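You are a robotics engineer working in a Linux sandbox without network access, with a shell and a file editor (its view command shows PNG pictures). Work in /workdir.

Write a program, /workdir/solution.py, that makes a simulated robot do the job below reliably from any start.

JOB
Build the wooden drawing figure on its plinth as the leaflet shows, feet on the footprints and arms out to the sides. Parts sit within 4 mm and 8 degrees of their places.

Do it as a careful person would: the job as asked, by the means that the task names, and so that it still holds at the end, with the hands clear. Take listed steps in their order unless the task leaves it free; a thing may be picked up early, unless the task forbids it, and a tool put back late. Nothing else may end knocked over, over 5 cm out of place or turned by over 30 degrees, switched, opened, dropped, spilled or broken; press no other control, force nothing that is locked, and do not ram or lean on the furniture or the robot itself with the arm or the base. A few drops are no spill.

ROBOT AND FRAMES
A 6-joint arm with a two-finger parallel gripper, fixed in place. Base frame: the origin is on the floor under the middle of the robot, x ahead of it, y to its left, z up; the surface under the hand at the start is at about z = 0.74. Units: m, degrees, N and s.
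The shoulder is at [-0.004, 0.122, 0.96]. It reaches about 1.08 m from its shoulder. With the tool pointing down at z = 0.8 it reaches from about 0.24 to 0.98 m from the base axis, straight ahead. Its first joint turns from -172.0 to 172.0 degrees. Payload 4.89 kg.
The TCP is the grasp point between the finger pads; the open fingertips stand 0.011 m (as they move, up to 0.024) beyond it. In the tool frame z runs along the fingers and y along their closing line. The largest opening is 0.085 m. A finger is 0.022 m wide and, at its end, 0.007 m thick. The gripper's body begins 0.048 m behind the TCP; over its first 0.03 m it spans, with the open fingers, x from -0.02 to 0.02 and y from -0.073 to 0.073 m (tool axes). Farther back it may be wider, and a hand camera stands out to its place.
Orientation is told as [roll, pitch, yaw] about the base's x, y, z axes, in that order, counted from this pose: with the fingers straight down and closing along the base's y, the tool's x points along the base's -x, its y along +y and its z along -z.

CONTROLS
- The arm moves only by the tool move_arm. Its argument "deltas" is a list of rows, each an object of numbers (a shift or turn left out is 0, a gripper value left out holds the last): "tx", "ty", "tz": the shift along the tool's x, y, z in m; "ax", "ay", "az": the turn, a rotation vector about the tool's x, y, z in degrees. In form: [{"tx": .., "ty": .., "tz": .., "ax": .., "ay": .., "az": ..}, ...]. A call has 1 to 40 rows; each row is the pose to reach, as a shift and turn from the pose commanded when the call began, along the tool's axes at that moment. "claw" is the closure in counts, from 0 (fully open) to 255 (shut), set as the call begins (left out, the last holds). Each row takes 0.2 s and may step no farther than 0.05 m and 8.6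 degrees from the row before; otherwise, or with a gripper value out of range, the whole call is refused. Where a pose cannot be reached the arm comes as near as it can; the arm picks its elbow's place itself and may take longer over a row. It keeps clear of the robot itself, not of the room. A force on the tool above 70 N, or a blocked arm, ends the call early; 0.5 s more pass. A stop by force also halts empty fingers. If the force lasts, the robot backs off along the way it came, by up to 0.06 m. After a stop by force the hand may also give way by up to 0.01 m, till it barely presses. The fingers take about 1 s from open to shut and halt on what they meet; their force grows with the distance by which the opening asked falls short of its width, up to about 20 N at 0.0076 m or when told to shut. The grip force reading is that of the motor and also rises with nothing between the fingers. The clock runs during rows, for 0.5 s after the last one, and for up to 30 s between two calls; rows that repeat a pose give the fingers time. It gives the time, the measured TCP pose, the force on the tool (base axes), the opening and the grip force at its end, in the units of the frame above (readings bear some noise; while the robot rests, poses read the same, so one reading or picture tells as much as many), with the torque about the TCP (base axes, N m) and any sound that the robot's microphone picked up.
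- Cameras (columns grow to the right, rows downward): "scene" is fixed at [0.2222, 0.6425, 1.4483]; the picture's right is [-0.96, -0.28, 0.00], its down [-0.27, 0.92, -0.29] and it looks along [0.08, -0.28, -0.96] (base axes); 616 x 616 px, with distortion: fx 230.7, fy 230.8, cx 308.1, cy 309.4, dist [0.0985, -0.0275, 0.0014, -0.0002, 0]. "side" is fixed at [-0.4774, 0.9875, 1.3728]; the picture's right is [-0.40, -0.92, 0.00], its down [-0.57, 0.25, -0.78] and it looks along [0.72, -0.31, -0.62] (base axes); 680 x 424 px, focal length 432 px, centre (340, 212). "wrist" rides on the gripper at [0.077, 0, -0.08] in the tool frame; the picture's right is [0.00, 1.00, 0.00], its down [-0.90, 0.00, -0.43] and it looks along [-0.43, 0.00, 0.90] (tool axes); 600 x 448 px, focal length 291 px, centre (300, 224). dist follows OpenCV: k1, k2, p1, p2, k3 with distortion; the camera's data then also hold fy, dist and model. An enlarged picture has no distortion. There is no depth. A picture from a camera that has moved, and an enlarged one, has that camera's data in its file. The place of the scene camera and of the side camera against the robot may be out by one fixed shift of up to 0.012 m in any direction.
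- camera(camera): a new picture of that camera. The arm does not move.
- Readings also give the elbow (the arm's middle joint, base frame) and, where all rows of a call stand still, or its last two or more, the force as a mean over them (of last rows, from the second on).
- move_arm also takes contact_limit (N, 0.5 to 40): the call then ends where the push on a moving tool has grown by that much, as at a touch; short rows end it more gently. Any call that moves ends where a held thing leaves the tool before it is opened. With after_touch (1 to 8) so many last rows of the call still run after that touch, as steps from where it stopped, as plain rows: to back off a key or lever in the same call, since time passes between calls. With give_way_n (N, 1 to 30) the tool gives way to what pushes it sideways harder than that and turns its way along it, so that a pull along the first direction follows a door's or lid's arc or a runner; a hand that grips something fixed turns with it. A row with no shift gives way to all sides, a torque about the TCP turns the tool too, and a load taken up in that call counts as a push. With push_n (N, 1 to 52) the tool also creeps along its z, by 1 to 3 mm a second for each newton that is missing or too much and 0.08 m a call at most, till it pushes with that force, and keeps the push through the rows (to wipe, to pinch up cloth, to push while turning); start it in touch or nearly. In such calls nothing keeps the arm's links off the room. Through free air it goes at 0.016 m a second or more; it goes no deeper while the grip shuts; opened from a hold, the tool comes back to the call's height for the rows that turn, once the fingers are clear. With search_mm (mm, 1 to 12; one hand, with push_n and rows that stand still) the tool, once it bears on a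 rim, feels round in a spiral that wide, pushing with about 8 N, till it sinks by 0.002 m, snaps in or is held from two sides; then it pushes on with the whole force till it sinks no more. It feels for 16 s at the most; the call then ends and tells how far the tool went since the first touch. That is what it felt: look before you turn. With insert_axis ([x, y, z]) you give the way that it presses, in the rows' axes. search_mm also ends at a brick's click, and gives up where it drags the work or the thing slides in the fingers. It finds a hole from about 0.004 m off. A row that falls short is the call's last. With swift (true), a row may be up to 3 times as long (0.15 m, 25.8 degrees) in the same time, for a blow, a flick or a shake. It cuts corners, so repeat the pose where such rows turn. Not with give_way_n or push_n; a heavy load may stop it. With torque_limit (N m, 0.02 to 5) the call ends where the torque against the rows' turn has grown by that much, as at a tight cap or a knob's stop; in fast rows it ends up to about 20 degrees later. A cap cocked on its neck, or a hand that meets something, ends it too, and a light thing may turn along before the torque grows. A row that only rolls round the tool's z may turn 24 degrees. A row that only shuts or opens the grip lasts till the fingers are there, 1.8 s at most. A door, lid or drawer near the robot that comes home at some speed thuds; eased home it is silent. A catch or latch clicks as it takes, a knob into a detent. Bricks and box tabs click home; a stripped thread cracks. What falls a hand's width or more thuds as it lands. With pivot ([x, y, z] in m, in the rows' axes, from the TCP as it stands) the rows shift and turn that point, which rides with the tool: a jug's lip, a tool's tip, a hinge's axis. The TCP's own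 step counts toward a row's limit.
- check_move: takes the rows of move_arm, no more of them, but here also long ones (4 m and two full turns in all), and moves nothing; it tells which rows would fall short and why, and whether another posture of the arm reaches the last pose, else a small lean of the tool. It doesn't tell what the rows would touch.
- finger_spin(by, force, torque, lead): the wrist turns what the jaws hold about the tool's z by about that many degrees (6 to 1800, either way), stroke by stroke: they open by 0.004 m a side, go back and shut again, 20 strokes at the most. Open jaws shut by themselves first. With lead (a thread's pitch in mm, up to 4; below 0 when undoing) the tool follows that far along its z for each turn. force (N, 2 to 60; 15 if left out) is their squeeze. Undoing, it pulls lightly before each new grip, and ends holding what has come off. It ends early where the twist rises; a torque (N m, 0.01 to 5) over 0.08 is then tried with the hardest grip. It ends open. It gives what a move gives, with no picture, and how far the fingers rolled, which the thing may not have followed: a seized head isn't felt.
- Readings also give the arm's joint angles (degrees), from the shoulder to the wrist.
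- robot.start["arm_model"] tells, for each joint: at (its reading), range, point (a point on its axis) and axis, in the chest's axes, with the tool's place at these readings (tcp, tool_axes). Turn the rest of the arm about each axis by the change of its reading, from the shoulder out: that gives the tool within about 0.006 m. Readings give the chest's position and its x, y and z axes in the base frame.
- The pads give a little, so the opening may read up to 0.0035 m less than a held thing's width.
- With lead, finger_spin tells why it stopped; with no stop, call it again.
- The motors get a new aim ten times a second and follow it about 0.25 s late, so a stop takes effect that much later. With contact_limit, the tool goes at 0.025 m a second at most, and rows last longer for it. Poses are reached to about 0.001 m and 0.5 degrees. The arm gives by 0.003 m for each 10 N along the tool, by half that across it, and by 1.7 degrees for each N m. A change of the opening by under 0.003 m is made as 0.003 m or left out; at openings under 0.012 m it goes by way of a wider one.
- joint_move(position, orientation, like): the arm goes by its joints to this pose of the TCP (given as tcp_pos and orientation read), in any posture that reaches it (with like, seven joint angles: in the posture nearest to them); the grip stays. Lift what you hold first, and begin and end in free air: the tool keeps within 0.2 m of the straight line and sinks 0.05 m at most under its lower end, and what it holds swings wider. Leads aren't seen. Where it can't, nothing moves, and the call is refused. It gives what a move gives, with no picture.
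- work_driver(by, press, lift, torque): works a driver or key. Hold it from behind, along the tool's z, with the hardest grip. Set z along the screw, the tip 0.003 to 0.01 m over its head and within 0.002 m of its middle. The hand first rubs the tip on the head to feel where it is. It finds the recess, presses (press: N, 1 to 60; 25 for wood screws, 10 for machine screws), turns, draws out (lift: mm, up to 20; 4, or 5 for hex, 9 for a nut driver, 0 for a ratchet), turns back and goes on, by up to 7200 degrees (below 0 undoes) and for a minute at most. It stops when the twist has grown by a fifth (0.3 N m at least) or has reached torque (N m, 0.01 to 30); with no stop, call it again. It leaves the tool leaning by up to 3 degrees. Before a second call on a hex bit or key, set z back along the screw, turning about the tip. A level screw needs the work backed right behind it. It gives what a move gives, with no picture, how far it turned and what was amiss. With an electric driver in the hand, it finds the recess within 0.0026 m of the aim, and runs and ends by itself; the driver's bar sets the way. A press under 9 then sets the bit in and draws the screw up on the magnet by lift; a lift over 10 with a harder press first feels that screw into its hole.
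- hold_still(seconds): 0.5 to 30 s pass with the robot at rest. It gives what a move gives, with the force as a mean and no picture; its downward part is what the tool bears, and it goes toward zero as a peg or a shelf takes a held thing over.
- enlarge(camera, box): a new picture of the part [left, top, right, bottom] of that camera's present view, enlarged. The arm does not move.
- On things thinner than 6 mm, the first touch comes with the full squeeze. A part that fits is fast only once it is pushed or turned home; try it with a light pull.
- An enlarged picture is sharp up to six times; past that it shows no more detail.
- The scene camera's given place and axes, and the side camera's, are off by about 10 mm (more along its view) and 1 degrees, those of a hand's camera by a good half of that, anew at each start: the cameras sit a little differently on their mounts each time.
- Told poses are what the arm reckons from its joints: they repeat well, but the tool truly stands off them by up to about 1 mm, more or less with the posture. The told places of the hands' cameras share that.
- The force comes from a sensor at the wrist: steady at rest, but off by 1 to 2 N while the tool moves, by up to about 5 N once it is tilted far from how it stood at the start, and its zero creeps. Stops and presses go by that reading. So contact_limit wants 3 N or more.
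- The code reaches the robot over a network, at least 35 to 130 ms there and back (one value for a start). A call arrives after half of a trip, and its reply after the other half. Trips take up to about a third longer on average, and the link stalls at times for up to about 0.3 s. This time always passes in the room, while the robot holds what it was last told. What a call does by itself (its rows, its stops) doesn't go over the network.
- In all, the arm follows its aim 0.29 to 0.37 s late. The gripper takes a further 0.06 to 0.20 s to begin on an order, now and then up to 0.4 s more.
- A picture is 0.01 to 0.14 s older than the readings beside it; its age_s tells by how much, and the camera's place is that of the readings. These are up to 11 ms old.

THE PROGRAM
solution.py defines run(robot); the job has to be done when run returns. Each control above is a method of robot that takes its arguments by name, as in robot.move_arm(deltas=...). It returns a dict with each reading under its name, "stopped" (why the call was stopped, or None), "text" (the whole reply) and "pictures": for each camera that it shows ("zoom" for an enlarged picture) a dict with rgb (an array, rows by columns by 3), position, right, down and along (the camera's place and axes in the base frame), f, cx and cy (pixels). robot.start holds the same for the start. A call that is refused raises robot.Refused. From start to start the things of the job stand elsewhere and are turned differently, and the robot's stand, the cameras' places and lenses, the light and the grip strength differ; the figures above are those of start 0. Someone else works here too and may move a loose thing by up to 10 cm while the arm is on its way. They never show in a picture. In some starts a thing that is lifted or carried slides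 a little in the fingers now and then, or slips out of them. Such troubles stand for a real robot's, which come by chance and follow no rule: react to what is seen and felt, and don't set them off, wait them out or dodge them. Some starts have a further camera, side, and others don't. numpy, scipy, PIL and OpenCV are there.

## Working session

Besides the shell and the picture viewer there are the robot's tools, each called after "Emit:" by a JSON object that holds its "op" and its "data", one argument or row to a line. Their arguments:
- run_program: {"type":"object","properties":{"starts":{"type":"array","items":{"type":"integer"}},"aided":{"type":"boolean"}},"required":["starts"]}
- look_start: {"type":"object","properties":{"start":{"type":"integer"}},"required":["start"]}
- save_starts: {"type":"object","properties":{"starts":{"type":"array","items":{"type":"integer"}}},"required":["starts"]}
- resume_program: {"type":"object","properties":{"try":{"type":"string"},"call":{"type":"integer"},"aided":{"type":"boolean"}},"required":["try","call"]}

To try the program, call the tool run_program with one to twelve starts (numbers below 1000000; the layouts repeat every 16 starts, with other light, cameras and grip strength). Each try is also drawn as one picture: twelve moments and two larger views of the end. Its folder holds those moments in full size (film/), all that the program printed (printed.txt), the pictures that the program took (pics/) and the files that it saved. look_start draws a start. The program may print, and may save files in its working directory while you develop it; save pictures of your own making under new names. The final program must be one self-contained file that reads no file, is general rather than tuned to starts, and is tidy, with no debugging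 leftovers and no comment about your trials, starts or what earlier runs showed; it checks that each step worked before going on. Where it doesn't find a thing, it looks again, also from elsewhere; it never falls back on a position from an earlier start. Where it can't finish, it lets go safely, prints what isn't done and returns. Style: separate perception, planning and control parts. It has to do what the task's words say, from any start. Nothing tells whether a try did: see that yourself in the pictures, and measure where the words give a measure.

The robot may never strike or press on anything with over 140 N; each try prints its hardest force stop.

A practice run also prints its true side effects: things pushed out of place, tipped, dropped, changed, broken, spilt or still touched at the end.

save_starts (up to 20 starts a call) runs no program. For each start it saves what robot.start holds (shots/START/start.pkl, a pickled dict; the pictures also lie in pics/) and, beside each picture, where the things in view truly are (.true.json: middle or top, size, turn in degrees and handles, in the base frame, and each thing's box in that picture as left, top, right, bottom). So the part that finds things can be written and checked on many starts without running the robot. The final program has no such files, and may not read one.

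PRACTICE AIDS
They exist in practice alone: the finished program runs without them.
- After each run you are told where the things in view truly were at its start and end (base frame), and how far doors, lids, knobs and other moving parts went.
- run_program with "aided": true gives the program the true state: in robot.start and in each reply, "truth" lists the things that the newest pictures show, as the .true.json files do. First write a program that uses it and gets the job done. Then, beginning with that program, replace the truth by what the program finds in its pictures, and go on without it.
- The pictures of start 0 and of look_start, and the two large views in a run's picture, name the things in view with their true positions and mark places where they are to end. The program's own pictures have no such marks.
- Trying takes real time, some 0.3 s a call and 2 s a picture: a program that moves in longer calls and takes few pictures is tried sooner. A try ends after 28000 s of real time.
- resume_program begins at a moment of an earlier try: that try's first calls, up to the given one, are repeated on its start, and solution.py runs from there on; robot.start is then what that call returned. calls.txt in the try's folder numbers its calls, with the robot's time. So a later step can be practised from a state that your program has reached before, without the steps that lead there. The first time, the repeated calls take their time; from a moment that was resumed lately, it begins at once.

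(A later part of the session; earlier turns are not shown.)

View /workdir/runs/024_start120/film.png

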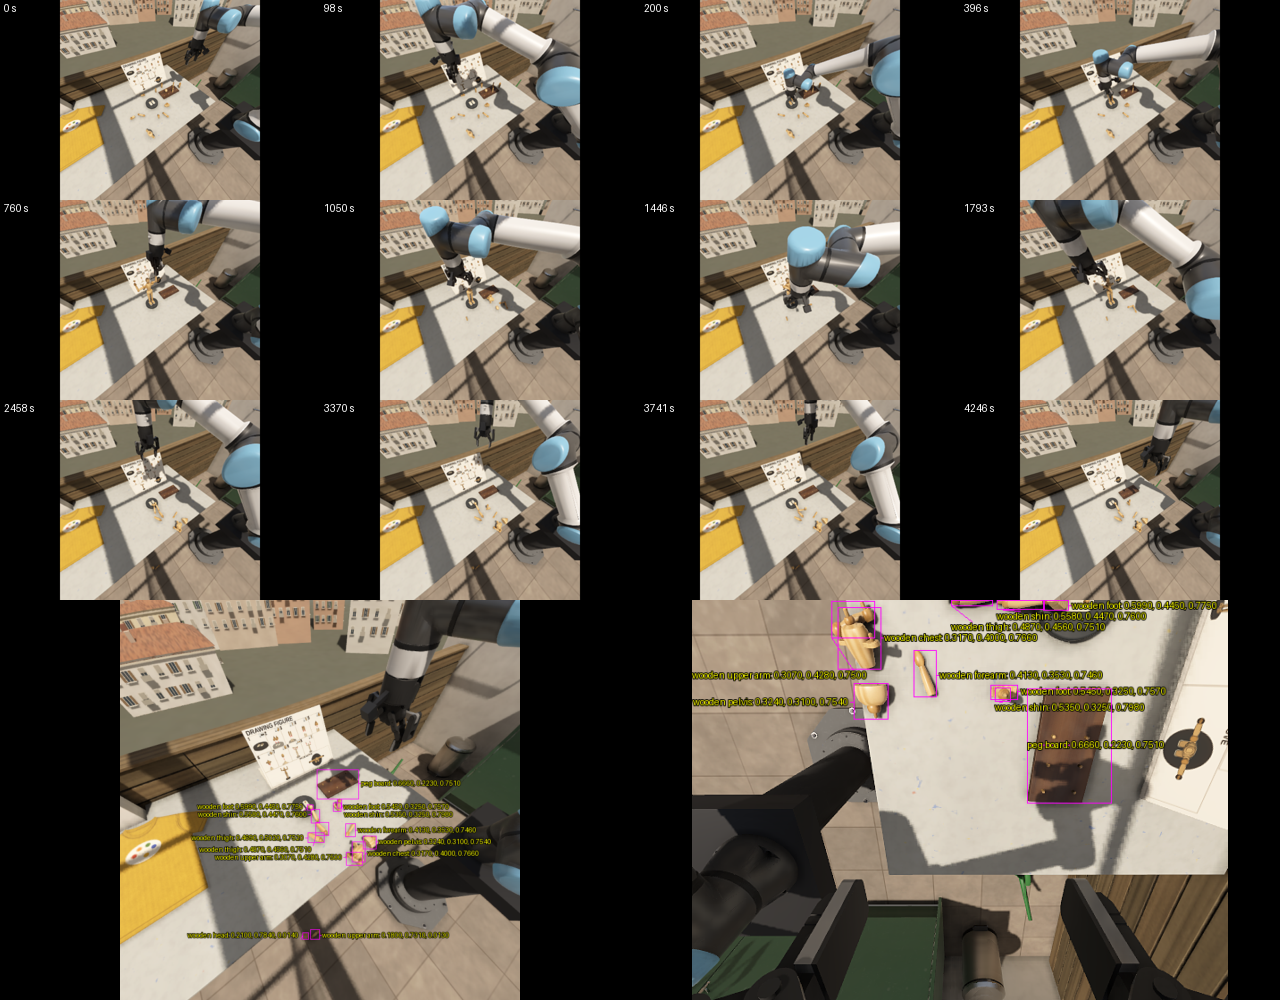

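```bash
cd /workdir && grep -v "head state" runs/024_start120/notes.txt | cut -c1-165 | awk -F'[[|]' '$2>1030 && $2<2420' | grep -v " 0.0 0$" | grep -v "fig \[.*pelvis" | grep -v "found \[\]"
```

```text
[1042|97]   fig [94, 95, 96] chest state [0. 0. 0.] off [-0.23  0.27 -0.13] rv [-0.09 -0.09  0.  ] 0.05 1163
[1055|100] search [0.64 0.46 0.74]
[1079|107] gone upper arm [0.52 0.31 0.75]
[1092|110] ident [107, 108, 109] [0.57 0.28] chest~:0.17
[1092|110] search [0.56 0.23 0.78]
[1126|120] ident [117, 118, 119] [0.57 0.28] chest~:0.28
[1126|120] search [0.44 0.11 0.74]
[1157|129] ident [126, 127, 128] [0.57 0.28] chest~:0.39
[1157|129] found ['chest~']
[1180|132] ident [129, 130, 131] [0.58 0.28] upper arm~:0.19
[1180|132] search [0.78 0.08 0.74]
[1213|141] ident [139, 140] [0.58 0.28] upper arm~:0.31
[1213|141] found ['upper arm~']
[1213|141] ===== stage chest [0.56 0.28 0.77] cost 5.42 lean 0 -> 59 w 0.0147 to [0.5  0.37 0.74]
[1222|143]   locate [141, 142] chest [ 0.23 -0.62  0.25] [1.31 0.51 0.32] 0.78 0.81
[1227|144]   locate [141, 142, 143] chest [0.02 0.03 0.13] [0.02 0.01 0.04] 0.81 0.94
[1232|144]   grip True 0.0147 0.0147 F [0.15 0.13 1.39]
[1240|145]   held 144 [-0.11  0.1  -0.11] rv [-0.16 -0.08  0.31] 0.94 177
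[1246|145]   STOP stopped in row 9: the force on the tool changed by as much a [] 0.0147 [507.6 353.7 819.4] [ 1.8  0.2 -1.2]
[1246|145]   release F [ 1.8  0.2 -1.2]
[1250|145] ===== chest [0.5  0.37 0.77] cost 0.00 lean 0 -> 0 w 0.0332 to [0.65 0.46 0.95]
[1257|147]   locate [145, 146] chest [ 1.63 -0.31  1.03] [ 0.22 -0.16  0.51] 0.75 0.82
[1260|149]   locate [145, 146, 148] chest [ 0.01 -0.09  0.03] [ 0.02 -0.    0.03] 0.74 0.83
[1266|149]   grip True 0.0328 0.0332 F [ 0.2  -0.23  1.4 ]
[1279|152]   held 151 [-0.23 -0.52  0.1 ] rv [-0.53 -0.06 -0.04] 0.79 336
[1284|152]   INSERT err [-0.23 -0.07 -0.02] dF tool [-0.55 -0.18 -0.38]
[1284|152]   release F [0.22 0.2  0.5 ]
[1292|154]   fig [152, 153] chest state [-0.25 -0.2  -0.3 ] off [ 0.48 -0.2   0.92] rv [0.44 0.05 0.11] 0.75 909
[1292|154] ===== stage head [0.45 0.29 0.76] cost 3.75 lean 20 -> 70 w 0.0293 to [0.46 0.49 0.74]
[1303|156]   locate [154, 155] head [ 0.08 -0.34  0.1 ] [-0.   6.4  6. ] 0.92 0.97
[1308|158]   locate [154, 155, 157] head [-0.02 -0.02 -0.11] [-0.   -0.07  0.09] 0.8 0.66
[1314|158]   grip True 0.0292 0.0293 F [-1.75  0.01  1.48]
[1324|159]   SLID 158 [ 0.14 -0.28  1.38] rv [ 0.08 -4.1  -0.  ] 0.88 88
[1329|159]   STOP stopped in row 12: the force on the tool changed by as much  [] 0.0292 [453.1 501.3 767. ] [-1.2 -2.9  1.6]
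[1329|159]   release F [-1.2 -2.9  1.6]
[1334|159] ===== head [0.46 0.48 0.76] cost 0.01 lean 0 -> 0 w 0.0293 to [0.65 0.46 1.02]
[1342|161]   locate [159, 160] head [1.15 1.13 0.34] [ 0.03  0.04 -0.  ] 0.85 0.96
[1346|163]   locate [159, 160, 162] head [ 0.02  0.14 -0.17] [-0.  0. -0.] 0.85 0.95
[1351|163]   grip True 0.0292 0.0293 F [-0.15  0.3   1.24]
[1361|165]   fig [163, 164] chest state [-0.29 -0.6  -0.45] off [ 1.07 -0.48  0.77] rv [ 0.26 -0.39  0.15] 0.68 870
[1363|166]   held 165 [-0.07  0.56 -0.16] rv [-0.27  0.    0.  ] 0.7 97
[1367|166]   INSERT err [-0.41 -0.    0.2 ] dF tool [ 0.27  0.35 -0.54]
[1367|166]   release F [-0.27 -0.17  0.99]
[1374|168]   fig [166, 167] chest state [0. 0. 0.] off [ 1.07 -0.48  1.23] rv [ 0.26 -0.39  0.15] 0.56 276
[1374|168] ===== stage upper arm [0.47 0.21 0.75] cost 4.05 lean 0 -> 53 w 0.0692 to [0.51 0.39 0.74]
[1384|170] OTHERWISE [168, 169] upper arm [-0.04  0.99 -0.13]
[1384|170] ===== stage upper arm [0.47 0.21 0.75] cost 8.74 lean 58 -> 19 w 0.0692 to [0.5  0.34 0.74]
[1398|172]   locate [170, 171] upper arm [ 0.34  0.48 -0.4 ] [ 0.07  0.85 -0.55] 0.91 0.87
[1403|174]   locate [170, 171, 173] upper arm [-0.05 -0.05 -0.06] [ 0.04 -0.07  0.06] 0.89 0.88
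[1408|174]   grip True 0.0695 0.0692 F [-2.96 -1.    1.25]
[1419|175]   held 174 [-0.12  0.02  0.34] rv [0.87 0.07 0.53] 0.66 210
[1426|175]   release F [-0.82 -0.31  1.38]
[1430|175] ===== right upper arm [0.5  0.37 0.75] cost 0.41 lean 0 -> 0 w 0.016100000000000003 to [0.65 0.5  0.99]
[1436|177]   locate [175, 176] upper arm [-0.11 -8.02 -0.78] [ 0.   -0.01 23.98] 0.04 0.05
[1436|177] PRINT Trouble: the upper arm is not where it was.
[1436|177] REVIEW [0.46 0.32 0.81]
[1460|182]   fig [179, 180, 181] chest state [ 0.39  0.64 -1.14] off [ 0.43 -0.09  0.09] rv [-0.03 -0.17 -0.05] 0.68 794
[1460|182]   fig [179, 180, 181] right upper arm state [0. 0. 0.] off [-0.32  0.04 -0.02] rv [ 0.03  0.17 -0.2 ] 0.15 599
[1460|182] search [0.64 0.46 0.74]
[1487|189] gone forearm [0.43 0.19 0.75]
[1487|189] gone upper arm [0.58 0.28 0.76]
[1500|192] ident [189, 190, 191] [0.53 0.34] forearm~:0.53 upper arm~:0.39
[1500|192] found ['forearm~']
[1517|195] ident [192, 193, 194] [0.53 0.33] upper arm~:0.70
[1517|195] found ['upper arm~']
[1517|195] ===== stage upper arm [0.53 0.33 0.75] cost 4.68 lean 1 -> 70 w 0.0692 to [0.54 0.25 0.74]
[1531|197]   locate [195, 196] upper arm [-0.91  0.83  0.3 ] [-6.51 -0.8  -0.03] 0.97 0.97
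[1536|198]   locate [195, 196, 197] upper arm [-0.05 -0.02 -0.17] [ 0.41 -0.03  0.04] 0.97 0.97
[1541|198]   grip True 0.0695 0.0692 F [ 0.23 -0.13  0.8 ]
[1549|199]   held 198 [-0.16  0.03 -0.03] rv [ 0.16  0.02 -0.09] 0.75 206
[1556|199]   release F [-0.35 -2.83  0.47]
[1560|199] ===== left upper arm [0.52 0.25 0.75] cost 0.62 lean 0 -> 0 w 0.016100000000000003 to [0.65 0.42 0.99]
[1568|201]   locate [199, 200] upper arm [-0.79 -1.8   2.17] [ -0.01  -0.04 -13.68] 0.19 0.19
[1568|201] PRINT Trouble: the upper arm is not where it was.
[1568|201] REVIEW [0.48 0.29 0.82]
[1596|206]   fig [203, 204, 205] chest state [ 0.07 -0.11 -1.11] off [ 0.54 -0.02  0.12] rv [ 0.08 -0.67 -0.05] 0.67 582
[1596|206]   fig [203, 204, 205] right upper arm state [0.49 0.2  0.46] off [ 0.09 -0.44  0.15] rv [ -5.59   3.91 116.69] 0.68 569
[1596|206]   fig [203, 204, 205] left upper arm state [0. 0. 0.] off [ 0.11 -0.1   0.54] rv [ 0.08 -0.67  0.  ] 0.06 602
[1610|209]   fig [206, 207, 208] chest state [ 0.21  0.6  -1.1 ] off [-0.06  0.19  0.12] rv [0.11 0.02 0.13] 0.67 717
[1610|209]   fig [206, 207, 208] right upper arm state [0.31 0.18 0.22] off [ 0.22 -0.35  0.36] rv [ -5.38   3.83 116.93] 0.69 576
[1610|209] search [0.64 0.46 0.74]
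[1635|216] gone forearm [0.57 0.35 0.75]
[1648|219] ident [216, 217, 218] [0.52 0.23] upper arm~:0.57 forearm~:0.26
[1648|219] found ['upper arm~']
[1667|222] ident [219, 220, 221] [0.55 0.2 ] forearm~:0.64
[1667|222] found ['forearm~']
[1667|222] ===== stage upper arm [0.52 0.23 0.75] cost 8.20 lean 64 -> 11 w 0.0692 to [0.53 0.35 0.74]
[1678|224]   locate [222, 223] upper arm [0.55 0.15 0.75] [ 2.31 -0.11 -0.06] 0.96 0.96
[1684|225]   locate [222, 223, 224] upper arm [0.   0.04 0.01] [-0.41  0.02  0.04] 0.96 0.98
[1690|225]   grip True 0.0695 0.0692 F [ 0.19  0.65 -1.95]
[1704|226]   held 225 [-0.16  0.12  0.63] rv [-0.5   0.13  0.14] 0.59 199
[1710|226]   STOP stopped in row 10: the force on the tool changed by as much  [] 0.0693 [530.  321.  762.2] [0.9 0.3 0.9]
[1710|226]   release F [0.9 0.3 0.9]
[1714|226] ===== left upper arm [0.52 0.33 0.75] cost 0.40 lean 0 -> 0 w 0.016100000000000003 to [0.65 0.42 0.99]
[1720|228]   locate [226, 227] upper arm [ 1.09 -7.29  1.05] [ -0.01  -0.03 -14.35] 0.19 0.2
[1720|228] PRINT Trouble: the upper arm is not where it was.
[1720|228] REVIEW [0.57 0.35 0.82]
[1744|233]   fig [230, 231, 232] chest state [ 0.07 -0.64 -1.19] off [0.58 0.26 0.03] rv [ 0.17 -0.75  0.01] 0.74 585
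[1744|233]   fig [230, 231, 232] right upper arm state [0.43 0.36 0.36] off [ 0.27 -0.57 -0.08] rv [ -5.79   3.81 116.8 ] 0.7 569
[1744|233]   fig [230, 231, 232] left upper arm state [0. 0. 0.] off [0.09 0.16 0.5 ] rv [ 0.17 -0.75 -0.12] 0.07 605
[1758|236]   fig [233, 234, 235] chest state [-0.09  0.55 -1.02] off [0.04 0.17 0.2 ] rv [ 0.1  -0.05  0.17] 0.66 716
[1758|236]   fig [233, 234, 235] right upper arm state [0.24 0.23 0.28] off [ 0.22 -0.24  0.45] rv [ -5.74   3.47 116.97] 0.7 577
[1758|236] search [0.64 0.46 0.74]
[1782|243] gone forearm [0.55 0.2  0.75]
[1795|246] ident [243, 244, 245] [0.5  0.33] upper arm~:0.60 forearm~:0.28
[1795|246] found ['upper arm~']
[1808|249] ident [246, 247, 248] [0.46 0.31] forearm~:0.70
[1808|249] found ['forearm~']
[1808|249] ===== stage upper arm [0.5  0.33 0.75] cost 8.33 lean 58 -> 20 w 0.0692 to [0.54 0.22 0.74]
[1822|251]   locate [249, 250] upper arm [ 0.71  1.43 -0.76] [1.91 0.13 0.15] 0.79 0.77
[1827|252]   locate [249, 250, 251] upper arm [ 0.01 -0.07 -0.09] [-0.33 -0.01 -0.08] 0.81 0.91
[1832|252]   grip True 0.0695 0.0692 F [-3.62 -0.21  0.99]
[1844|253]   held 252 [0.06 0.26 0.27] rv [0.16 0.   0.02] 0.65 203
[1850|253]   release F [-1.65  0.09  3.67]
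[1854|253] ===== left upper arm [0.54 0.25 0.75] cost 0.40 lean 0 -> 0 w 0.016100000000000003 to [0.65 0.42 0.99]
[1860|255]   locate [253, 254] upper arm [ 0.92 -7.37 -0.32] [ 0.04 -0.03 -8.55] 0.2 0.23
[1860|255] PRINT Trouble: the upper arm is not where it was.
[1860|255] REVIEW [0.49 0.22 0.81]
[1885|260]   fig [257, 258, 259] chest state [ 0.04 -0.47 -1.23] off [ 0.51  0.21 -0.  ] rv [ 0.19 -0.74  0.06] 0.72 583
[1885|260]   fig [257, 258, 259] right upper arm state [0.52 0.37 0.38] off [ 0.34 -0.58 -0.1 ] rv [ -5.9    3.78 116.74] 0.71 567
[1885|260]   fig [257, 258, 259] left upper arm state [0. 0. 0.] off [0.02 0.12 0.46] rv [ 0.19 -0.74 -0.11] 0.08 604
[1899|263]   fig [260, 261, 262] chest state [-0.08  0.19 -0.91] off [0.31 0.13 0.32] rv [ 0.14 -0.22  0.21] 0.67 715
[1899|263]   fig [260, 261, 262] right upper arm state [0.28 0.36 0.31] off [ 0.19 -0.18  0.49] rv [ -6.26   3.05 116.94] 0.69 580
[1899|263] search [0.64 0.46 0.74]
[1924|270] gone forearm [0.46 0.31 0.75]
[1940|276] ident [273, 274, 275] [0.58 0.26] upper arm~:0.37 forearm~:0.31
[1940|276] ident [270, 271, 272] [0.61 0.25] forearm~:0.46 upper arm~:0.11
[1940|276] found ['upper arm~', 'forearm~']
[1940|276] ===== stage upper arm [0.55 0.24 0.75] cost 2.52 lean 1 -> 17 w 0.0692 to [0.48 0.38 0.74]
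[1953|278] OTHERWISE [276, 277] upper arm [-0.02  0.99  0.13]
[1953|278] ===== stage upper arm [0.55 0.24 0.75] cost 4.33 lean 0 -> 62 w 0.0692 to [0.51 0.39 0.74]
[1965|280]   locate [278, 279] upper arm [-0.26  0.76  0.02] [-7.14 -1.29 -0.62] 0.95 0.96
[1970|281]   locate [278, 279, 280] upper arm [ 0.01 -0.02  0.12] [-0.44  0.11  0.  ] 0.92 0.97
[1975|281]   grip True 0.0693 0.0692 F [-0.59  0.58  2.83]
[1989|282]   SLID 281 [-0.58 -0.29  0.73] rv [ 0.64  8.   -1.9 ] 0.7 198
[1994|282]   STOP stopped in row 9: the force on the tool changed by as much a [] 0.0693 [461.7 295.6 763. ] [ 0.2  0.8 -1.3]
[1994|282]   release F [ 0.2  0.8 -1.3]
[1999|282] ===== left upper arm [0.46 0.31 0.75] cost 0.40 lean 0 -> 0 w 0.016100000000000003 to [0.65 0.42 0.99]
[2006|284]   locate [282, 283] upper arm [-1.9  -4.86  0.41] [-0.04 -0.01 -4.8 ] 0.2 0.22
[2006|284] PRINT Trouble: the upper arm is not where it was.
[2006|284] REVIEW [0.51 0.28 0.81]
[2030|289]   fig [286, 287, 288] chest state [-0.07 -0.09 -0.88] off [0.4  0.06 0.35] rv [ 0.16 -0.59  0.11] 0.68 583
[2030|289]   fig [286, 287, 288] right upper arm state [0.53 0.26 0.38] off [ 0.24 -0.41  0.35] rv [ -5.73   3.88 116.83] 0.7 570
[2030|289]   fig [286, 287, 288] left upper arm state [0. 0. 0.] off [0.02 0.02 0.72] rv [ 0.16 -0.59 -0.1 ] 0.06 605
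[2044|292]   fig [289, 290, 291] chest state [-0.27  0.22 -0.84] off [ 0.18 -0.21  0.39] rv [ 0.11 -0.07  0.21] 0.69 715
[2044|292]   fig [289, 290, 291] right upper arm state [0.29 0.17 0.2 ] off [0.03 0.13 0.54] rv [ -5.61   3.43 116.98] 0.72 578
[2044|292] search [0.64 0.46 0.74]
[2068|299] gone forearm [0.59 0.26 0.75]
[2083|302] ident [299, 300, 301] [0.46 0.32] upper arm~:0.64 forearm~:0.25
[2083|302] found ['upper arm~']
[2104|305] ident [302, 303, 304] [0.42 0.35] forearm~:0.73
[2104|305] found ['forearm~']
[2104|305] ===== stage upper arm [0.46 0.32 0.75] cost 9.86 lean 20 -> 68 w 0.0692 to [0.54 0.29 0.75]
[2115|307]   locate [305, 306] upper arm [-1.02 -1.63  0.37] [ 3.55  0.43 -0.81] 0.93 0.95
[2120|308]   locate [305, 306, 307] upper arm [ 0.03 -0.02  0.14] [0.58 0.23 0.03] 0.92 0.91
[2125|308]   grip True 0.0695 0.0692 F [-0.87  0.19  1.83]
[2136|309]   SLID 308 [-0.01 -0.21  0.59] rv [-0.7   2.69 -2.03] 0.92 204
[2141|309]   STOP stopped in row 11: the force on the tool changed by as much  [] 0.0695 [523.5 271.2 759.9] [ 0.1  1.  -1.6]
[2141|309]   release F [ 0.1  1.  -1.6]
[2146|309] ===== left upper arm [0.52 0.29 0.75] cost 0.40 lean 0 -> 0 w 0.016100000000000003 to [0.65 0.42 0.99]
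[2153|311]   locate [309, 310] upper arm [ 0.   10.69 -0.67] [ 0.    0.02 23.42] 0.18 0.18
[2153|311] PRINT Trouble: the upper arm is not where it was.
[2153|311] REVIEW [0.57 0.26 0.81]
[2176|316]   fig [313, 314, 315] chest state [ 0.07 -0.43 -1.14] off [ 0.62 -0.14  0.08] rv [ 0.13 -0.73  0.11] 0.69 581
[2176|316]   fig [313, 314, 315] right upper arm state [0.56 0.17 0.23] off [ 0.03 -0.27 -0.15] rv [ -5.53   3.94 116.81] 0.69 569
[2176|316]   fig [313, 314, 315] left upper arm state [0. 0. 0.] off [ 0.14 -0.16  0.54] rv [ 0.13 -0.73 -0.1 ] 0.06 603
[2190|319]   fig [316, 317, 318] chest state [ 0.4   0.68 -0.94] off [-0.07  0.26  0.28] rv [ 0.21 -0.11  0.21] 0.71 717
[2190|319]   fig [316, 317, 318] right upper arm state [0.32 0.2  0.25] off [ 0.34 -0.32  0.47] rv [ -5.71   3.65 116.95] 0.7 578
[2190|319] search [0.64 0.46 0.74]
[2228|329] ident [326, 327, 328] [0.53 0.26] upper arm~:0.60
[2228|329] found ['upper arm~']
[2228|329] ===== stage upper arm [0.53 0.26 0.75] cost 9.63 lean 70 -> 20 w 0.0692 to [0.5  0.32 0.74]
[2238|331]   locate [329, 330] upper arm [-0.69  0.19  0.05] [ 0.47 -0.22  0.58] 0.85 0.94
[2243|332]   locate [329, 330, 331] upper arm [-0.01 -0.04  0.01] [ 0.18  0.11 -0.11] 0.87 0.95
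[2248|332]   grip True 0.0695 0.0692 F [ 0.22  0.86 -1.48]
[2257|333]   held 332 [-0.07 -0.17  0.19] rv [-0.94  0.02 -0.52] 0.74 211
[2264|333]   release F [-0.75  1.21  1.98]
[2268|333] ===== left upper arm [0.52 0.3  0.75] cost 0.40 lean 0 -> 0 w 0.016100000000000003 to [0.65 0.42 0.99]
[2274|335]   locate [333, 334] upper arm [ 0.18 -2.43  0.5 ] [ 0.09 -0.19 -0.56] 0.9 0.91
[2277|337]   locate [333, 334, 336] upper arm [-0.04  0.01  0.03] [ 0.   -0.   -0.01] 0.9 0.93
[2283|337]   grip True 0.016 0.0161 F [-0.38  0.84  1.59]
[2295|339]   fig [337, 338] chest state [-0.08 -0.52 -0.13] off [0.46 0.18 1.1 ] rv [ 0.15 -0.01  0.11] 0.8 359
[2295|339]   fig [337, 338] right upper arm state [0.03 0.39 0.05] off [-0.06 -0.05  1.15] rv [ -6.99   3.99 115.28] 0.86 145
[2298|340]   held 339 [-0.13  0.17 -0.28] rv [-0.17 -0.11 -0.61] 0.94 145
[2302|340]   INSERT err [-0.46  0.25  0.14] dF tool [0.03 0.48 0.19]
[2302|340]   release F [-0.18  0.69  1.27]
[2310|342]   fig [340, 341] chest state [-0.32  0.58 -0.67] off [-0.12 -0.14  0.55] rv [ 0.1   0.23 -0.21] 0.8 207
[2310|342]   fig [340, 341] right upper arm state [ 0.22 -0.15  0.03] off [-0.18 -0.15  0.73] rv [ -8.52  -1.08 115.27] 0.55 262
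[2310|342]   fig [340, 341] left upper arm state [-0.2   0.35  0.1 ] off [-0.32 -0.54  0.51] rv [-1.53  5.46 -7.69] 0.65 420
[2310|342] ===== right forearm [0.52 0.59 0.77] cost 0.18 lean 0 -> 7 w 0.009000000000000001 to [0.61 0.47 1.  ]
[2321|344]   locate [342, 343] forearm [-0.26 -0.32  0.54] [ 0.01 -0.08  3.32] 0.9 0.9
[2327|346]   locate [342, 343, 345] forearm [ 0.01  0.04 -0.03] [ 0.   -0.01  0.09] 0.9 0.93
[2332|346]   grip True 0.0084 0.009 F [-0.61  0.78  1.51]
[2351|348]   fig [346, 347] chest state [ 0.    0.37 -0.31] off [-0.49 -0.13  0.92] rv [ 0.07  0.24 -0.57] 0.91 218
[2351|348]   fig [346, 347] right upper arm state [-0.07  0.13  0.09] off [ 0.46 -0.11  1.16] rv [ -6.39   2.78 116.77] 0.89 412
[2354|349]   held 348 [-0.02 -0.08  0.05] rv [ 0.01 -0.15 -0.24] 0.9 80
[2357|349]   INSERT err [-0.07  0.92  0.11] dF tool [-0.75 -0.1  -0.4 ]
[2357|349]   release F [-0.34  0.51  1.84]
[2361|349]   STOP None ['heard: thud, thud'] 0.0212 [ 596.   466.1 1124.5] [-0.67  0.85  1.32]
[2363|349]   STOP None ['heard: thud, thud, thud, thud'] 0.0212 [ 635.4  421.  1124.5] [-0.41  1.08  1.95]
[2365|351]   fig [349, 350] chest state [0. 0. 0.] off [-0.49 -0.13  1.23] rv [ 0.07  0.24 -0.57] 0.01 304
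[2365|351]   fig [349, 350] right upper arm state [0. 0. 0.] off [ 0.33 -0.18  1.38] rv [ -6.39   2.78 116.77] 0.02 268
[2365|351]   fig [349, 350] left upper arm state [0. 0. 0.] off [-0.34 -0.54  1.08] rv [-1.55  5.48 -8.05] 0.02 400
[2365|351]   fig [349, 350] right forearm state [0. 0. 0.] off [ 74.49 -46.39  -3.82] rv [4.77 3.33 0.  ] 0.16 253
[2365|351] PRINT Trouble: the right forearm may not sit on its peg.
[2365|351] REVIEW [0.56 0.42 1.12]
[2386|356]   fig [353, 354, 355] chest state [0. 0. 0.] off [-0.49 -0.13  1.23] rv [ 0.07  0.24 -0.57] 0.01 523
[2386|356]   fig [353, 354, 355] right upper arm state [0. 0. 0.] off [ 0.33 -0.18  1.38] rv [ -6.39   2.78 116.77] 0.0 450
[2386|356]   fig [353, 354, 355] left upper arm state [0. 0. 0.] off [-0.34 -0.54  1.08] rv [-1.55  5.48 -8.05] 0.01 559
[2386|356]   fig [353, 354, 355] right forearm state [0. 0. 0.] off [ 74.49 -46.39  -3.82] rv [4.77 3.33 0.  ] 0.03 388
[2411|362]   fig [359, 360, 361] right thigh state [0. 0. 0.] off [0.35 0.01 0.73] rv [ 0.01  0.09 -0.  ] 0.01 561
[2411|362]   fig [359, 360, 361] left thigh state [0. 0. 0.] off [0.14 0.42 1.1 ] rv [0.04 0.06 0.  ] 0.02 589
```

```bash
cd /workdir && ls && wc -l src/*.py && cat src/i_builder.py
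```

```text
L.py
build.sh
cal0.py
d1.py
d2.py
d3.py
d4.py
d5.py
d6.py
d7.py
d8.py
d9.py
dev.py
drop.py
e1.py
e2.py
e3.py
e4.py
e5.py
e6.py
e7.py
exp1.py
exp2.py
exp3.py
exp4.py
exp4r.py
exp5.py
exp6.py
exp7.py
exp8.py
exp9.py
exp_common.py
fit0.py
lib0.py
mount004.npy
o1.txt
o2.txt
o3.txt
old
pics
q.py
rect0.py
res.py
runs
sf.py
shape0.py
shape1.py
shots
show.py
skew.py
solution.py
src
start0
sub.py
t1.py
t2.py
t3.py
two.sh
v
    97 src/a_geometry.py
   268 src/b_shapes.py
   322 src/c_vision.py
   356 src/d_survey.py
   208 src/e_kinematics.py
   238 src/f_grasps.py
   238 src/f_plan.py
   120 src/g_arm.py
   214 src/h_scout.py
   237 src/i_builder.py
  2298 total
# ======================================================================================
# Control, part 3: the job
# ======================================================================================

class Builder:
    HOVER = 0.035
    DESCENT = (25, 20, 16, 13, 11, 9, 7, 5, 3, 1.5, 0)  # mm over the seat
    MOST_TROUBLES = 14
    MOST_IMPASSES = 3
    MOST_MOVES = 50

    def __init__(self, robot):
        self.arm, self.world = Arm(robot), World(Kinematics(robot.start))
        self.scout, self.planner = Scout(self.arm, self.world), Planner(self.world)
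        self.doubt_at = None  # where something went wrong, until the table has been checked
        self.reviewed = True  # whether the table has been checked since the last move
        self.regrasps = Counter()
        self.trued = []  # the upper arms whose bearing has been seen to
        self.corrections = self.impasses = self.moves = 0

    def build(self):
        """Works until the figure stands or too much has gone wrong; tells whether it stands."""
        for _ in range(self.MOST_TROUBLES):
            try:
                while self.moves < self.MOST_MOVES and self.impasses < self.MOST_IMPASSES:
                    if not self.advance():
                        return True
            except Trouble as trouble:
                print(f"Trouble: {trouble}.")
                self.doubt_at = self.arm.pose[:3, 3] if self.doubt_at is None else self.doubt_at
        return False

    def advance(self):
        """Does the next thing that is due; tells whether there was one."""
        world = self.world
        if self.arm.load:
            self.set_aside()
        elif not world.steps[0].thing:
            self.scout.first_look()
            self.doubt_at = world.plinth[:3, 3] if world.missing else None
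        elif self.doubt_at is not None:
            self.scout.review(self.doubt_at)
            self.doubt_at, self.reviewed = None, True
        elif world.open_steps:
            self.work_on(world.open_steps[0])
        else:
            return self.correct()
        return True

    def work_on(self, step):
        if step.shape is FOREARM and step.parents[0].thing not in self.trued:
            self.trued.append(step.parents[0].thing)
            self.true_up(step.parents[0])
        move = self.planner.early_move(step) or self.planner.next_move(step)
        self.impasses = 0 if move else self.impasses + 1
        if move is None:
            raise Trouble(f"the {step.name} is missing or can't be taken")
        (self.carry_out if move.grasp.width else self.push)(move)

    def carry_out(self, move):
        self.moves += 1
        try:
            move = self.take(move)
        except Trouble:
            self.planner.failed.append(move.thing.pose @ move.grasp.tool)
            raise
        if move:
            self.reviewed = False
            (self.fit_on if move.step else self.set_down)(move)

    def push(self, move):
        """Pushes a part along the table with the shut fingers; it has to be looked for afterwards."""
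        arm, start = self.arm, move.thing.pose @ move.grasp.tool
        self.moves += 1
        self.planner.failed.append(start)
        self.scout.travel(backed_off(start), 0)
        arm.set_fingers(0)
        self.world.loose.remove(move.thing)
        self.doubt_at = move.goal[:3, 3]
        if arm.slide(start, stride=0.01, contact_limit=5):
            arm.slide(move.goal @ move.grasp.tool, stride=0.003, contact_limit=5)
        arm.slide(backed_off(arm.aim), stride=0.01)

    def take(self, move):
        """Looks at a part closely and lifts it; gives the move as it then stands, or None if a new plan is needed."""
        arm, world, scout, thing = self.arm, self.world, self.scout, move.thing
        hover = backed_off(thing.pose @ move.grasp.tool)
        views = scout.views_round(hover, thing.points, thing.points, move.grasp.opening)
        if scout.rests_otherwise(views, thing):
            return None
        scout.locate(views, thing)
        move = self.planner.again(move, hover)
        scout.travel(backed_off(thing.pose @ move.grasp.tool), move.grasp.opening)
        if not self.reviewed and stray_wood(arm.look(), world.things() + world.leaflet, thing.middle):
            raise Trouble(f"something has come to lie beside the {thing.shape.name}")
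        scout.locate(views + [arm.look(thing.points)], thing, 0.15)
        tool = thing.pose @ move.grasp.tool
        if not (arm.slide(tool, stride=0.01, contact_limit=6) and arm.grip(thing, move.grasp)):
            arm.release(move.grasp)
            arm.slide(backed_off(tool))
            world.loose.remove(thing)
            raise Trouble(f"the fingers did not get the {thing.shape.name}")
        world.loose.remove(thing)
        arm.slide(shifted(tool, Z * LIFT), stride=0.006)
        return move

    def set_down(self, move):
        """Stands the held part on the table, feeling for the top."""
        arm = self.arm
        self.scout.travel(shifted(move.goal @ inverse(arm.load.pose), Z * LIFT))
        self.check_grasp()
        tool = move.goal @ inverse(arm.load.pose)
        spare = min(arm.grasp.bottom(tool) - self.world.table - MM, 0.003)
        if arm.slide(shifted(tool, Z * (0.008 - spare)), stride=0.006, contact_limit=4):
            arm.slide(shifted(tool, Z * -spare), stride=0.0007, contact_limit=3.5)
        self.world.loose.append(settled(arm.held, self.world.table))
        arm.release(arm.grasp)
        arm.slide(backed_off(arm.aim), stride=0.008)

    def set_aside(self):
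        """Puts the held part down in the open, to be taken afresh."""
        arm = self.arm
        grasp = replace(arm.grasp, tool=inverse(arm.load.pose))
        move = self.planner.staging(arm.held, grasp=grasp)
        if move is None:
            raise Trouble(f"there is no place to put the {arm.load.shape.name} down")
        self.set_down(move)

    def fit_on(self, move):
        """Lowers the held part onto its pegs, lets go, and checks that it sits there."""
        arm, world, step = self.arm, self.world, move.step
        spin = (inverse(step.seat(world.plinth)) @ move.goal)[:3, :3]

        def tool_at(height):
            return step.seat(world.plinth) @ pose_of(Z * height, spin) @ inverse(arm.load.pose)

        for _ in range(3):
            self.aim(step, tool_at(self.HOVER))
            self.scout.travel(tool_at(0.03))
            if not self.check_grasp() and self.regrasps[step] < 3:
                print(f"The {step.name} has slid in the fingers.")
                self.regrasps[step] += 1
                return
            arm.send([tool_at(height * MM) for height in self.DESCENT], 2, contact_limit=9)
            if gap(arm.pose, tool_at(0))[0] < 0.003:
                break
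            arm.slide(tool_at(self.HOVER), stride=0.005)
        else:
            raise Trouble(f"the {step.name} did not go onto its peg")
        step.thing = Thing(step.shape, step.seat(world.plinth))
        arm.release(arm.grasp)
        arm.slide(backed_off(arm.aim), stride=0.01)
        views = self.scout.views_round(arm.aim, step.thing.points, self.focus(step))
        body = fit_figure(views, world.linked(step), world.things())[step]
        if not body.seen or np.linalg.norm(body.pose[:3, 3] - step.socket) > 0.0035:
            raise Trouble(f"the {step.name} may not sit on its peg")

    def true_up(self, step):
        """Looks at an upper arm, and turns it on its peg until it points straight out."""
        arm, world, thing = self.arm, self.world, step.thing
        for _, grasp in self.planner.picks(thing, True)[:1] * 3:
            views = self.scout.views_round(backed_off(thing.pose @ grasp.tool), thing.points, self.focus(step),
                                           grasp.opening)
            seen = fit_figure(views, world.linked(step), world.things())[step].seen
            error, tool, hinge = step.yaw_error(world.plinth), thing.pose @ grasp.tool, pose_of(step.socket)
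            if not seen or abs(error) < 2 * DEG:
                return
            self.scout.travel(backed_off(tool), grasp.opening)
            if arm.slide(tool, stride=0.01, contact_limit=4) and arm.grip(thing, grasp):
                arm.slide(hinge @ pose_of(rotation=turn(Z * -error)) @ inverse(hinge) @ tool, contact_limit=4)
                thing.pose = arm.held.pose
            arm.release(grasp)
            arm.slide(backed_off(arm.aim), stride=0.01)

    def focus(self, step):
        """The points that a close picture of a part in place should take in."""
        steps = self.world.linked(step) if step.shape in (UPPER_ARM, FOREARM) else [step]
        return np.concatenate([other.thing.points for other in steps])

    def check_grasp(self):
        """Measures the part in the fingers; tells whether it sits there as it was taken."""
        arm = self.arm
        body, firm = fit_held(arm.look(arm.held.points, 1.3), arm.load)
        if body.support > 0.55:
            arm.load.pose = body.pose
        return firm

    def aim(self, step, hover):
        """Measures the pegs for the held part from beside its place."""
        world = self.world
        steps = [other for other in world.steps if any(other in world.linked(parent) for parent in step.parents)]
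        bearers = np.concatenate([parent.thing.points for parent in step.parents])
        views = self.scout.views_round(hover, bearers[np.linalg.norm(bearers - step.socket, axis=1) < 0.025],
                                       bearers[bearers[:, 2] > step.socket[2] - 0.06], margin=1.4)
        bodies = fit_figure(views, steps, world.things())
        if any(bodies[parent].length > 0.02 and not bodies[parent].seen for parent in step.parents):
            raise Trouble(f"the peg for the {step.name} is not where it was")

    def correct(self):
        """Checks the finished figure, and takes off a part that is turned too far; tells whether work is left."""
        world = self.world
        self.scout.check_figure()
        if world.open_steps:
            raise Trouble(f"the {world.open_steps[0].name} is not in its place")
        turned = [step for step in world.steps[1:] if abs(step.yaw_error(world.plinth)) > step.yaw_limit]
        if not turned or self.corrections > 2:
            return False
        self.corrections += 1
        print(f"The {turned[0].name} is turned and is set again.")
        for step in world.borne_by(turned[0])[::-1]:
            move = self.planner.staging(step.thing)
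            if move is None:
                return False
            world.loose.append(step.thing)
            step.thing = None
            self.carry_out(move)
        world.loose.append(turned[0].thing)
        turned[0].thing = None
        return True

    def finish(self):
        """Leaves the hand empty and clear of everything, as far as that can be done safely."""
        for action in ([self.set_aside] if self.arm.load else []) + [self.scout.withdraw]:
            try:
                action()
            except Trouble as trouble:
                print(f"Trouble: {trouble}.")


def run(robot):
    builder = Builder(robot)
    done = builder.build()
    builder.finish()
    if done:
        print("The figure is built.")
    else:
        print("Not done:", ", ".join(step.name for step in builder.world.open_steps) or "the last check")
```

```bash
cd /workdir && cat src/h_scout.py
```

```text
# ======================================================================================
# Control, part 2: going to look, and keeping what is known of the table up to date
# ======================================================================================

class Scout:
    HIGH = 0.41  # above the table; clear of the leaflet and of the finished figure

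    def __init__(self, arm, world):
        self.arm, self.world = arm, world

    def travel(self, goal, opening=None):
        """Goes to a tool pose round all that is known, and sets empty fingers to the opening on the way."""
        arm = self.arm
        way = self.world.space().route(arm.aim, goal, max(opening or 0, arm.opening), arm.load)
        arm.follow(way, **({} if opening is None else {"claw": arm.claw_for(opening)}))

    def tour(self, poses, opening=None):
        """Visits those of the poses that can be reached safely; yields the number of each on arrival."""
        for number, pose in enumerate(poses):
            if self.world.space().clearance(pose, max(opening or 0, self.arm.opening), self.arm.load) > Space.TIGHT:
                try:
                    self.travel(pose, opening)
                except NoWay:
                    continue
                yield number

    def views_from(self, poses, points, opening=None, margin=1.15):
        views = [self.arm.look(points, margin) for _ in self.tour(poses, opening)]
        if not views:
            raise Trouble("there is no place to look from")
        return views

    def views_round(self, hover, wanted, points, opening=None, margin=1.15):
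        """Close views of the points from beside a hovering pose, chosen so that the hand doesn't hide the wanted ones."""
        poses = viewpoints(self.world.space(), hover, wanted, opening or self.arm.opening, self.arm.load)
        return self.views_from(poses, points, opening, margin)

    def rise(self, radius=None):
        """Takes the hand up above everything, if asked also to a radius from the robot, and opens it there."""
        aim, kinematics = self.arm.aim, self.world.kinematics
        out = (aim[:3, 3] - kinematics.base) * (1, 1, 0)
        place = kinematics.base * (1, 1, 0) + unit(out) * (radius or np.linalg.norm(out)) + Z * (self.world.table + self.HIGH)
        bearings = (yaw_of(aim @ pose_of(rotation=TOOL_DOWN)), outward_bearing(kinematics, place))
        poses = (kinematics.nearest_reached(pose_of(place, turn(Z * bearing) @ TOOL_DOWN)) for bearing in bearings)
        if next(self.tour([pose for pose in poses if pose is not None]), None) is None:
            raise Trouble("there is no clear way up")
        if not self.arm.load:
            self.arm.set_fingers(WIDEST)

    def withdraw(self):
        self.rise(0.45)

    def find_plinth(self):
        """Looks all round, from here and then from farther to each side, until the plinth shows."""
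        kinematics, table = self.world.kinematics, self.world.table
        here = self.arm.aim[:3, 3] - kinematics.base
        places = [kinematics.base + turn(Z * pan * DEG) @ here for pan in (0, 35, -35, 70, -70)]
        poses = [pose_of(place, turn(Z * (outward_bearing(kinematics, place) + turned * DEG)) @ TOOL_DOWN)
                 for place in places for turned in (0, 80, 155, -80)]
        for _ in self.tour(poses):
            for place in plinth_places(self.arm.look(), table):
                body = fit_plinth([self.arm.look(PLINTH.points * 1.3 + place)], place)
                if body.support > 0.58:
                    return Thing(PLINTH, body.pose)
        raise Trouble("the plinth is nowhere to be seen")

    def first_look(self):
        """Finds the plinth, calibrates the camera on it, and maps the table."""
        arm, world = self.arm, self.world
        self.rise()
        plinth = self.find_plinth()
        centre, rim_points = (*plinth.pose[:2, 3], world.table), apply(plinth.pose, PLINTH.points * 1.2)
        pairs = [(arm.look(), arm.look(rim_points))
                 for _ in self.tour(ring_round(world.kinematics, np.array(centre), 0.36, 8))]
        views, close = (list(some) for some in zip(*pairs))
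        arm.white = table_white(views, plinth.pose)
        for view in views + close:
            view.white = arm.white
        for last in (False, True):
            arm.mount, body = calibrate(close, plinth)
            plinth, world.table = Thing(PLINTH, body.pose), body.pose[2, 3]
            for view in views:
                view.mount = arm.mount
            world.leaflet = [leaflet for leaflet in [find_leaflet(stereo_points(views), world.table)] if leaflet]
            world.fixed = np.concatenate([np.zeros((0, 3))] + [apply(leaflet.pose, leaflet.shape.skin(8 * MM))
                                                               for leaflet in world.leaflet])
            if not last:
                close += self.views_from(calibration_poses(world.kinematics, plinth.middle), rim_points)
        if not body.seen:
            arm.mount = np.eye(4)
            raise Trouble("the camera could not be calibrated")
        world.steps[0].thing = plinth
        self.find_parts(views, plinth.pose[:3, 3])
        low, world.spots, world.top = survey_ground(views, world.table, world.things(), world.things() + world.leaflet)
        world.fixed = np.r_[world.fixed, low]

    def find_parts(self, views, centre):
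        """Finds missing parts in wide views, and goes back to those views' places to tell them apart close up."""
        world = self.world
        for _ in range(3):
            known = world.things() + world.leaflet
            shapes = list(dict.fromkeys(world.missing))
            guesses = list(Finder(views, world.table, known, shapes).run(centre, 0.6)) if shapes else []
            rough = [some[0] for some in guesses]
            chosen = [telling_views(views, thing, known + rough) for thing in rough]
            visits, close = [view for view in views[::-1] if any(view in some for some in chosen)], [[] for _ in rough]
            for number in self.tour([view.tool for view in visits]):
                for thing, wanted, taken in zip(rough, chosen, close):
                    if visits[number] in wanted:
                        taken.append(self.arm.look(thing.middle + 0.045 * np.r_[np.eye(3), -np.eye(3)]))
            sightings = [identify(taken, some, known + [thing for thing in rough if thing is not some[0]], world.table)
                         for taken, some in zip(close, guesses) if len(taken) > 1]
            found = share_out(sightings, world.missing)
            world.loose += found
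            if not found:
                return

    def search(self, centre):
        """Looks round a point, forgets loose parts that aren't where they were, and finds missing ones."""
        world = self.world
        centre = np.array((*centre[:2], world.table))
        views = [self.arm.look() for _ in self.tour(ring_round(world.kinematics, centre, self.HIGH, 7), WIDEST)]
        world.loose = [thing for thing in world.loose if still_there(views, thing, world.things(thing))]
        self.find_parts(views, centre)

    def review(self, lost_at):
        """Checks the whole table anew, and searches farther afield while a part is missing."""
        world = self.world
        self.rise()
        self.check_plinth()
        self.check_figure()
        plinth = world.plinth[:3, 3]
        self.search(plinth)
        afield = [plinth + 0.4 * heading(yaw_of(world.plinth) + angle * DEG) for angle in (-90, -30, -150, 20, 160)]
        for centre in [lost_at] + sorted(afield, key=lambda point: np.linalg.norm(point - lost_at)):
            if world.missing:
                self.search(centre)

    def front_views(self, points):
        """Close views of a piece of the figure from in front."""
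        middle, ahead = (points.min(0) + points.max(0)) / 2, yaw_of(self.world.plinth) + np.pi / 2
        poses = (looking_at(middle, 0.27, ahead + turned * DEG, 12 * DEG) for turned in (-50, 0, 50))
        return self.views_from([pose for pose in map(self.world.kinematics.nearest_reached, poses) if pose is not None],
                               points)

    def check_plinth(self):
        """Makes sure of the plinth's place; if it has been moved, the figure has gone with it."""
        world, plinth = self.world, self.world.steps[0].thing
        outward = outward_bearing(world.kinematics, plinth.middle)
        views = self.views_from([looking_at(plinth.middle, 0.5, outward + turned * DEG, 12 * DEG) for turned in (-40, 40)],
                                apply(plinth.pose, PLINTH.points * 1.3))
        body = fit(views, plinth, [4 * MM, 4 * MM, 0.3 * MM, 0, 0, 0.03], others=world.things())
        if not body.seen:
            self.rise()
            found = self.find_plinth()
            body = fit_plinth(self.views_from(ring_round(world.kinematics, found.pose[:3, 3], self.HIGH, 3), found.points),
                              found.pose[:3, 3])
        if body.seen and gap(body.pose, plinth.pose)[0] > 2 * MM:
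            motion = body.pose @ inverse(plinth.pose)
            for thing in world.figure:
                thing.pose = motion @ thing.pose

    def check_figure(self):
        """Looks at the figure's topmost parts and at the places of lost ones, and counts as done what is there."""
        world = self.world
        for step in world.open_steps:
            if step.shape in world.missing and all(parent.thing for parent in step.parents):
                step.thing = Thing(step.shape, step.seat(world.plinth))
        while tops := [step for step in world.steps[1:] if step.thing and not world.borne_by(step)]:
            steps = [step for step in world.steps if any(step in world.linked(top) for top in tops)]
            views = self.front_views(np.concatenate([step.thing.points for step in steps]))
            seen = {step for step, body in fit_figure(views, steps, world.things()).items() if body.seen}
            for step in steps:
                if step.thing and seen.isdisjoint([step, *world.borne_by(step)]) and not self.find_turned(views, step):
                    world.take_out(step)
            if all(step.thing for step in steps):
                return

    def find_turned(self, views, step):
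        """Tells whether a part sits on its peg turned some other way, and notes how."""
        world, moved = self.world, [step, *self.world.borne_by(step)]
        others = world.things(*(other.thing for other in moved))
        most = 180 // step.shape.symmetry if step.shape.symmetry else 0
        turns = [step.thing.pose @ pose_of(rotation=turn(Z * angle * DEG)) for angle in range(-most, most + 1, 10)]
        body = max((fit(views, Thing(step.shape, pose), [1.5 * MM, 1.5 * MM, MM, 0.08, 0.08, 0.08], others=others)
                    for pose in turns), key=lambda body: body.support)
        if body.presence < 0.8 or np.linalg.norm(body.pose[:3, 3] - step.socket) > 0.006:
            return False
        motion = body.pose @ inverse(step.thing.pose)
        for other in moved:
            other.thing.pose = motion @ other.thing.pose
        return True

    def rests_otherwise(self, views, thing):
        """Tells whether close views show a loose part resting another way than was thought, and notes how."""
        others, table = self.world.things(thing), self.world.table
        (merit, _), (best, other) = (identify(views, guesses, others, table)[thing.shape]
                                     for guesses in ([thing], rests_like(thing, table)))
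        if best < max(merit + 0.06, 0.6):
            return False
        before, thing.pose = thing.pose, other.pose
        return thing.turn_from(before) > 20 * DEG

    def locate(self, views, thing, doubt=1.0):
        """Refines a loose part's pose; it has to be there in the newest view, too."""
        others = self.world.things(thing)
        body = fit_loose(views, thing, others, doubt)
        newest = fit_loose(views[-1:], Thing(thing.shape, body.pose), others, 0.1)
        if not (body.support > 0.58 and body.seen and newest.seen):
            self.world.loose.remove(thing)
            raise Trouble(f"the {thing.shape.name} is not where it was")
        thing.pose = body.pose
```

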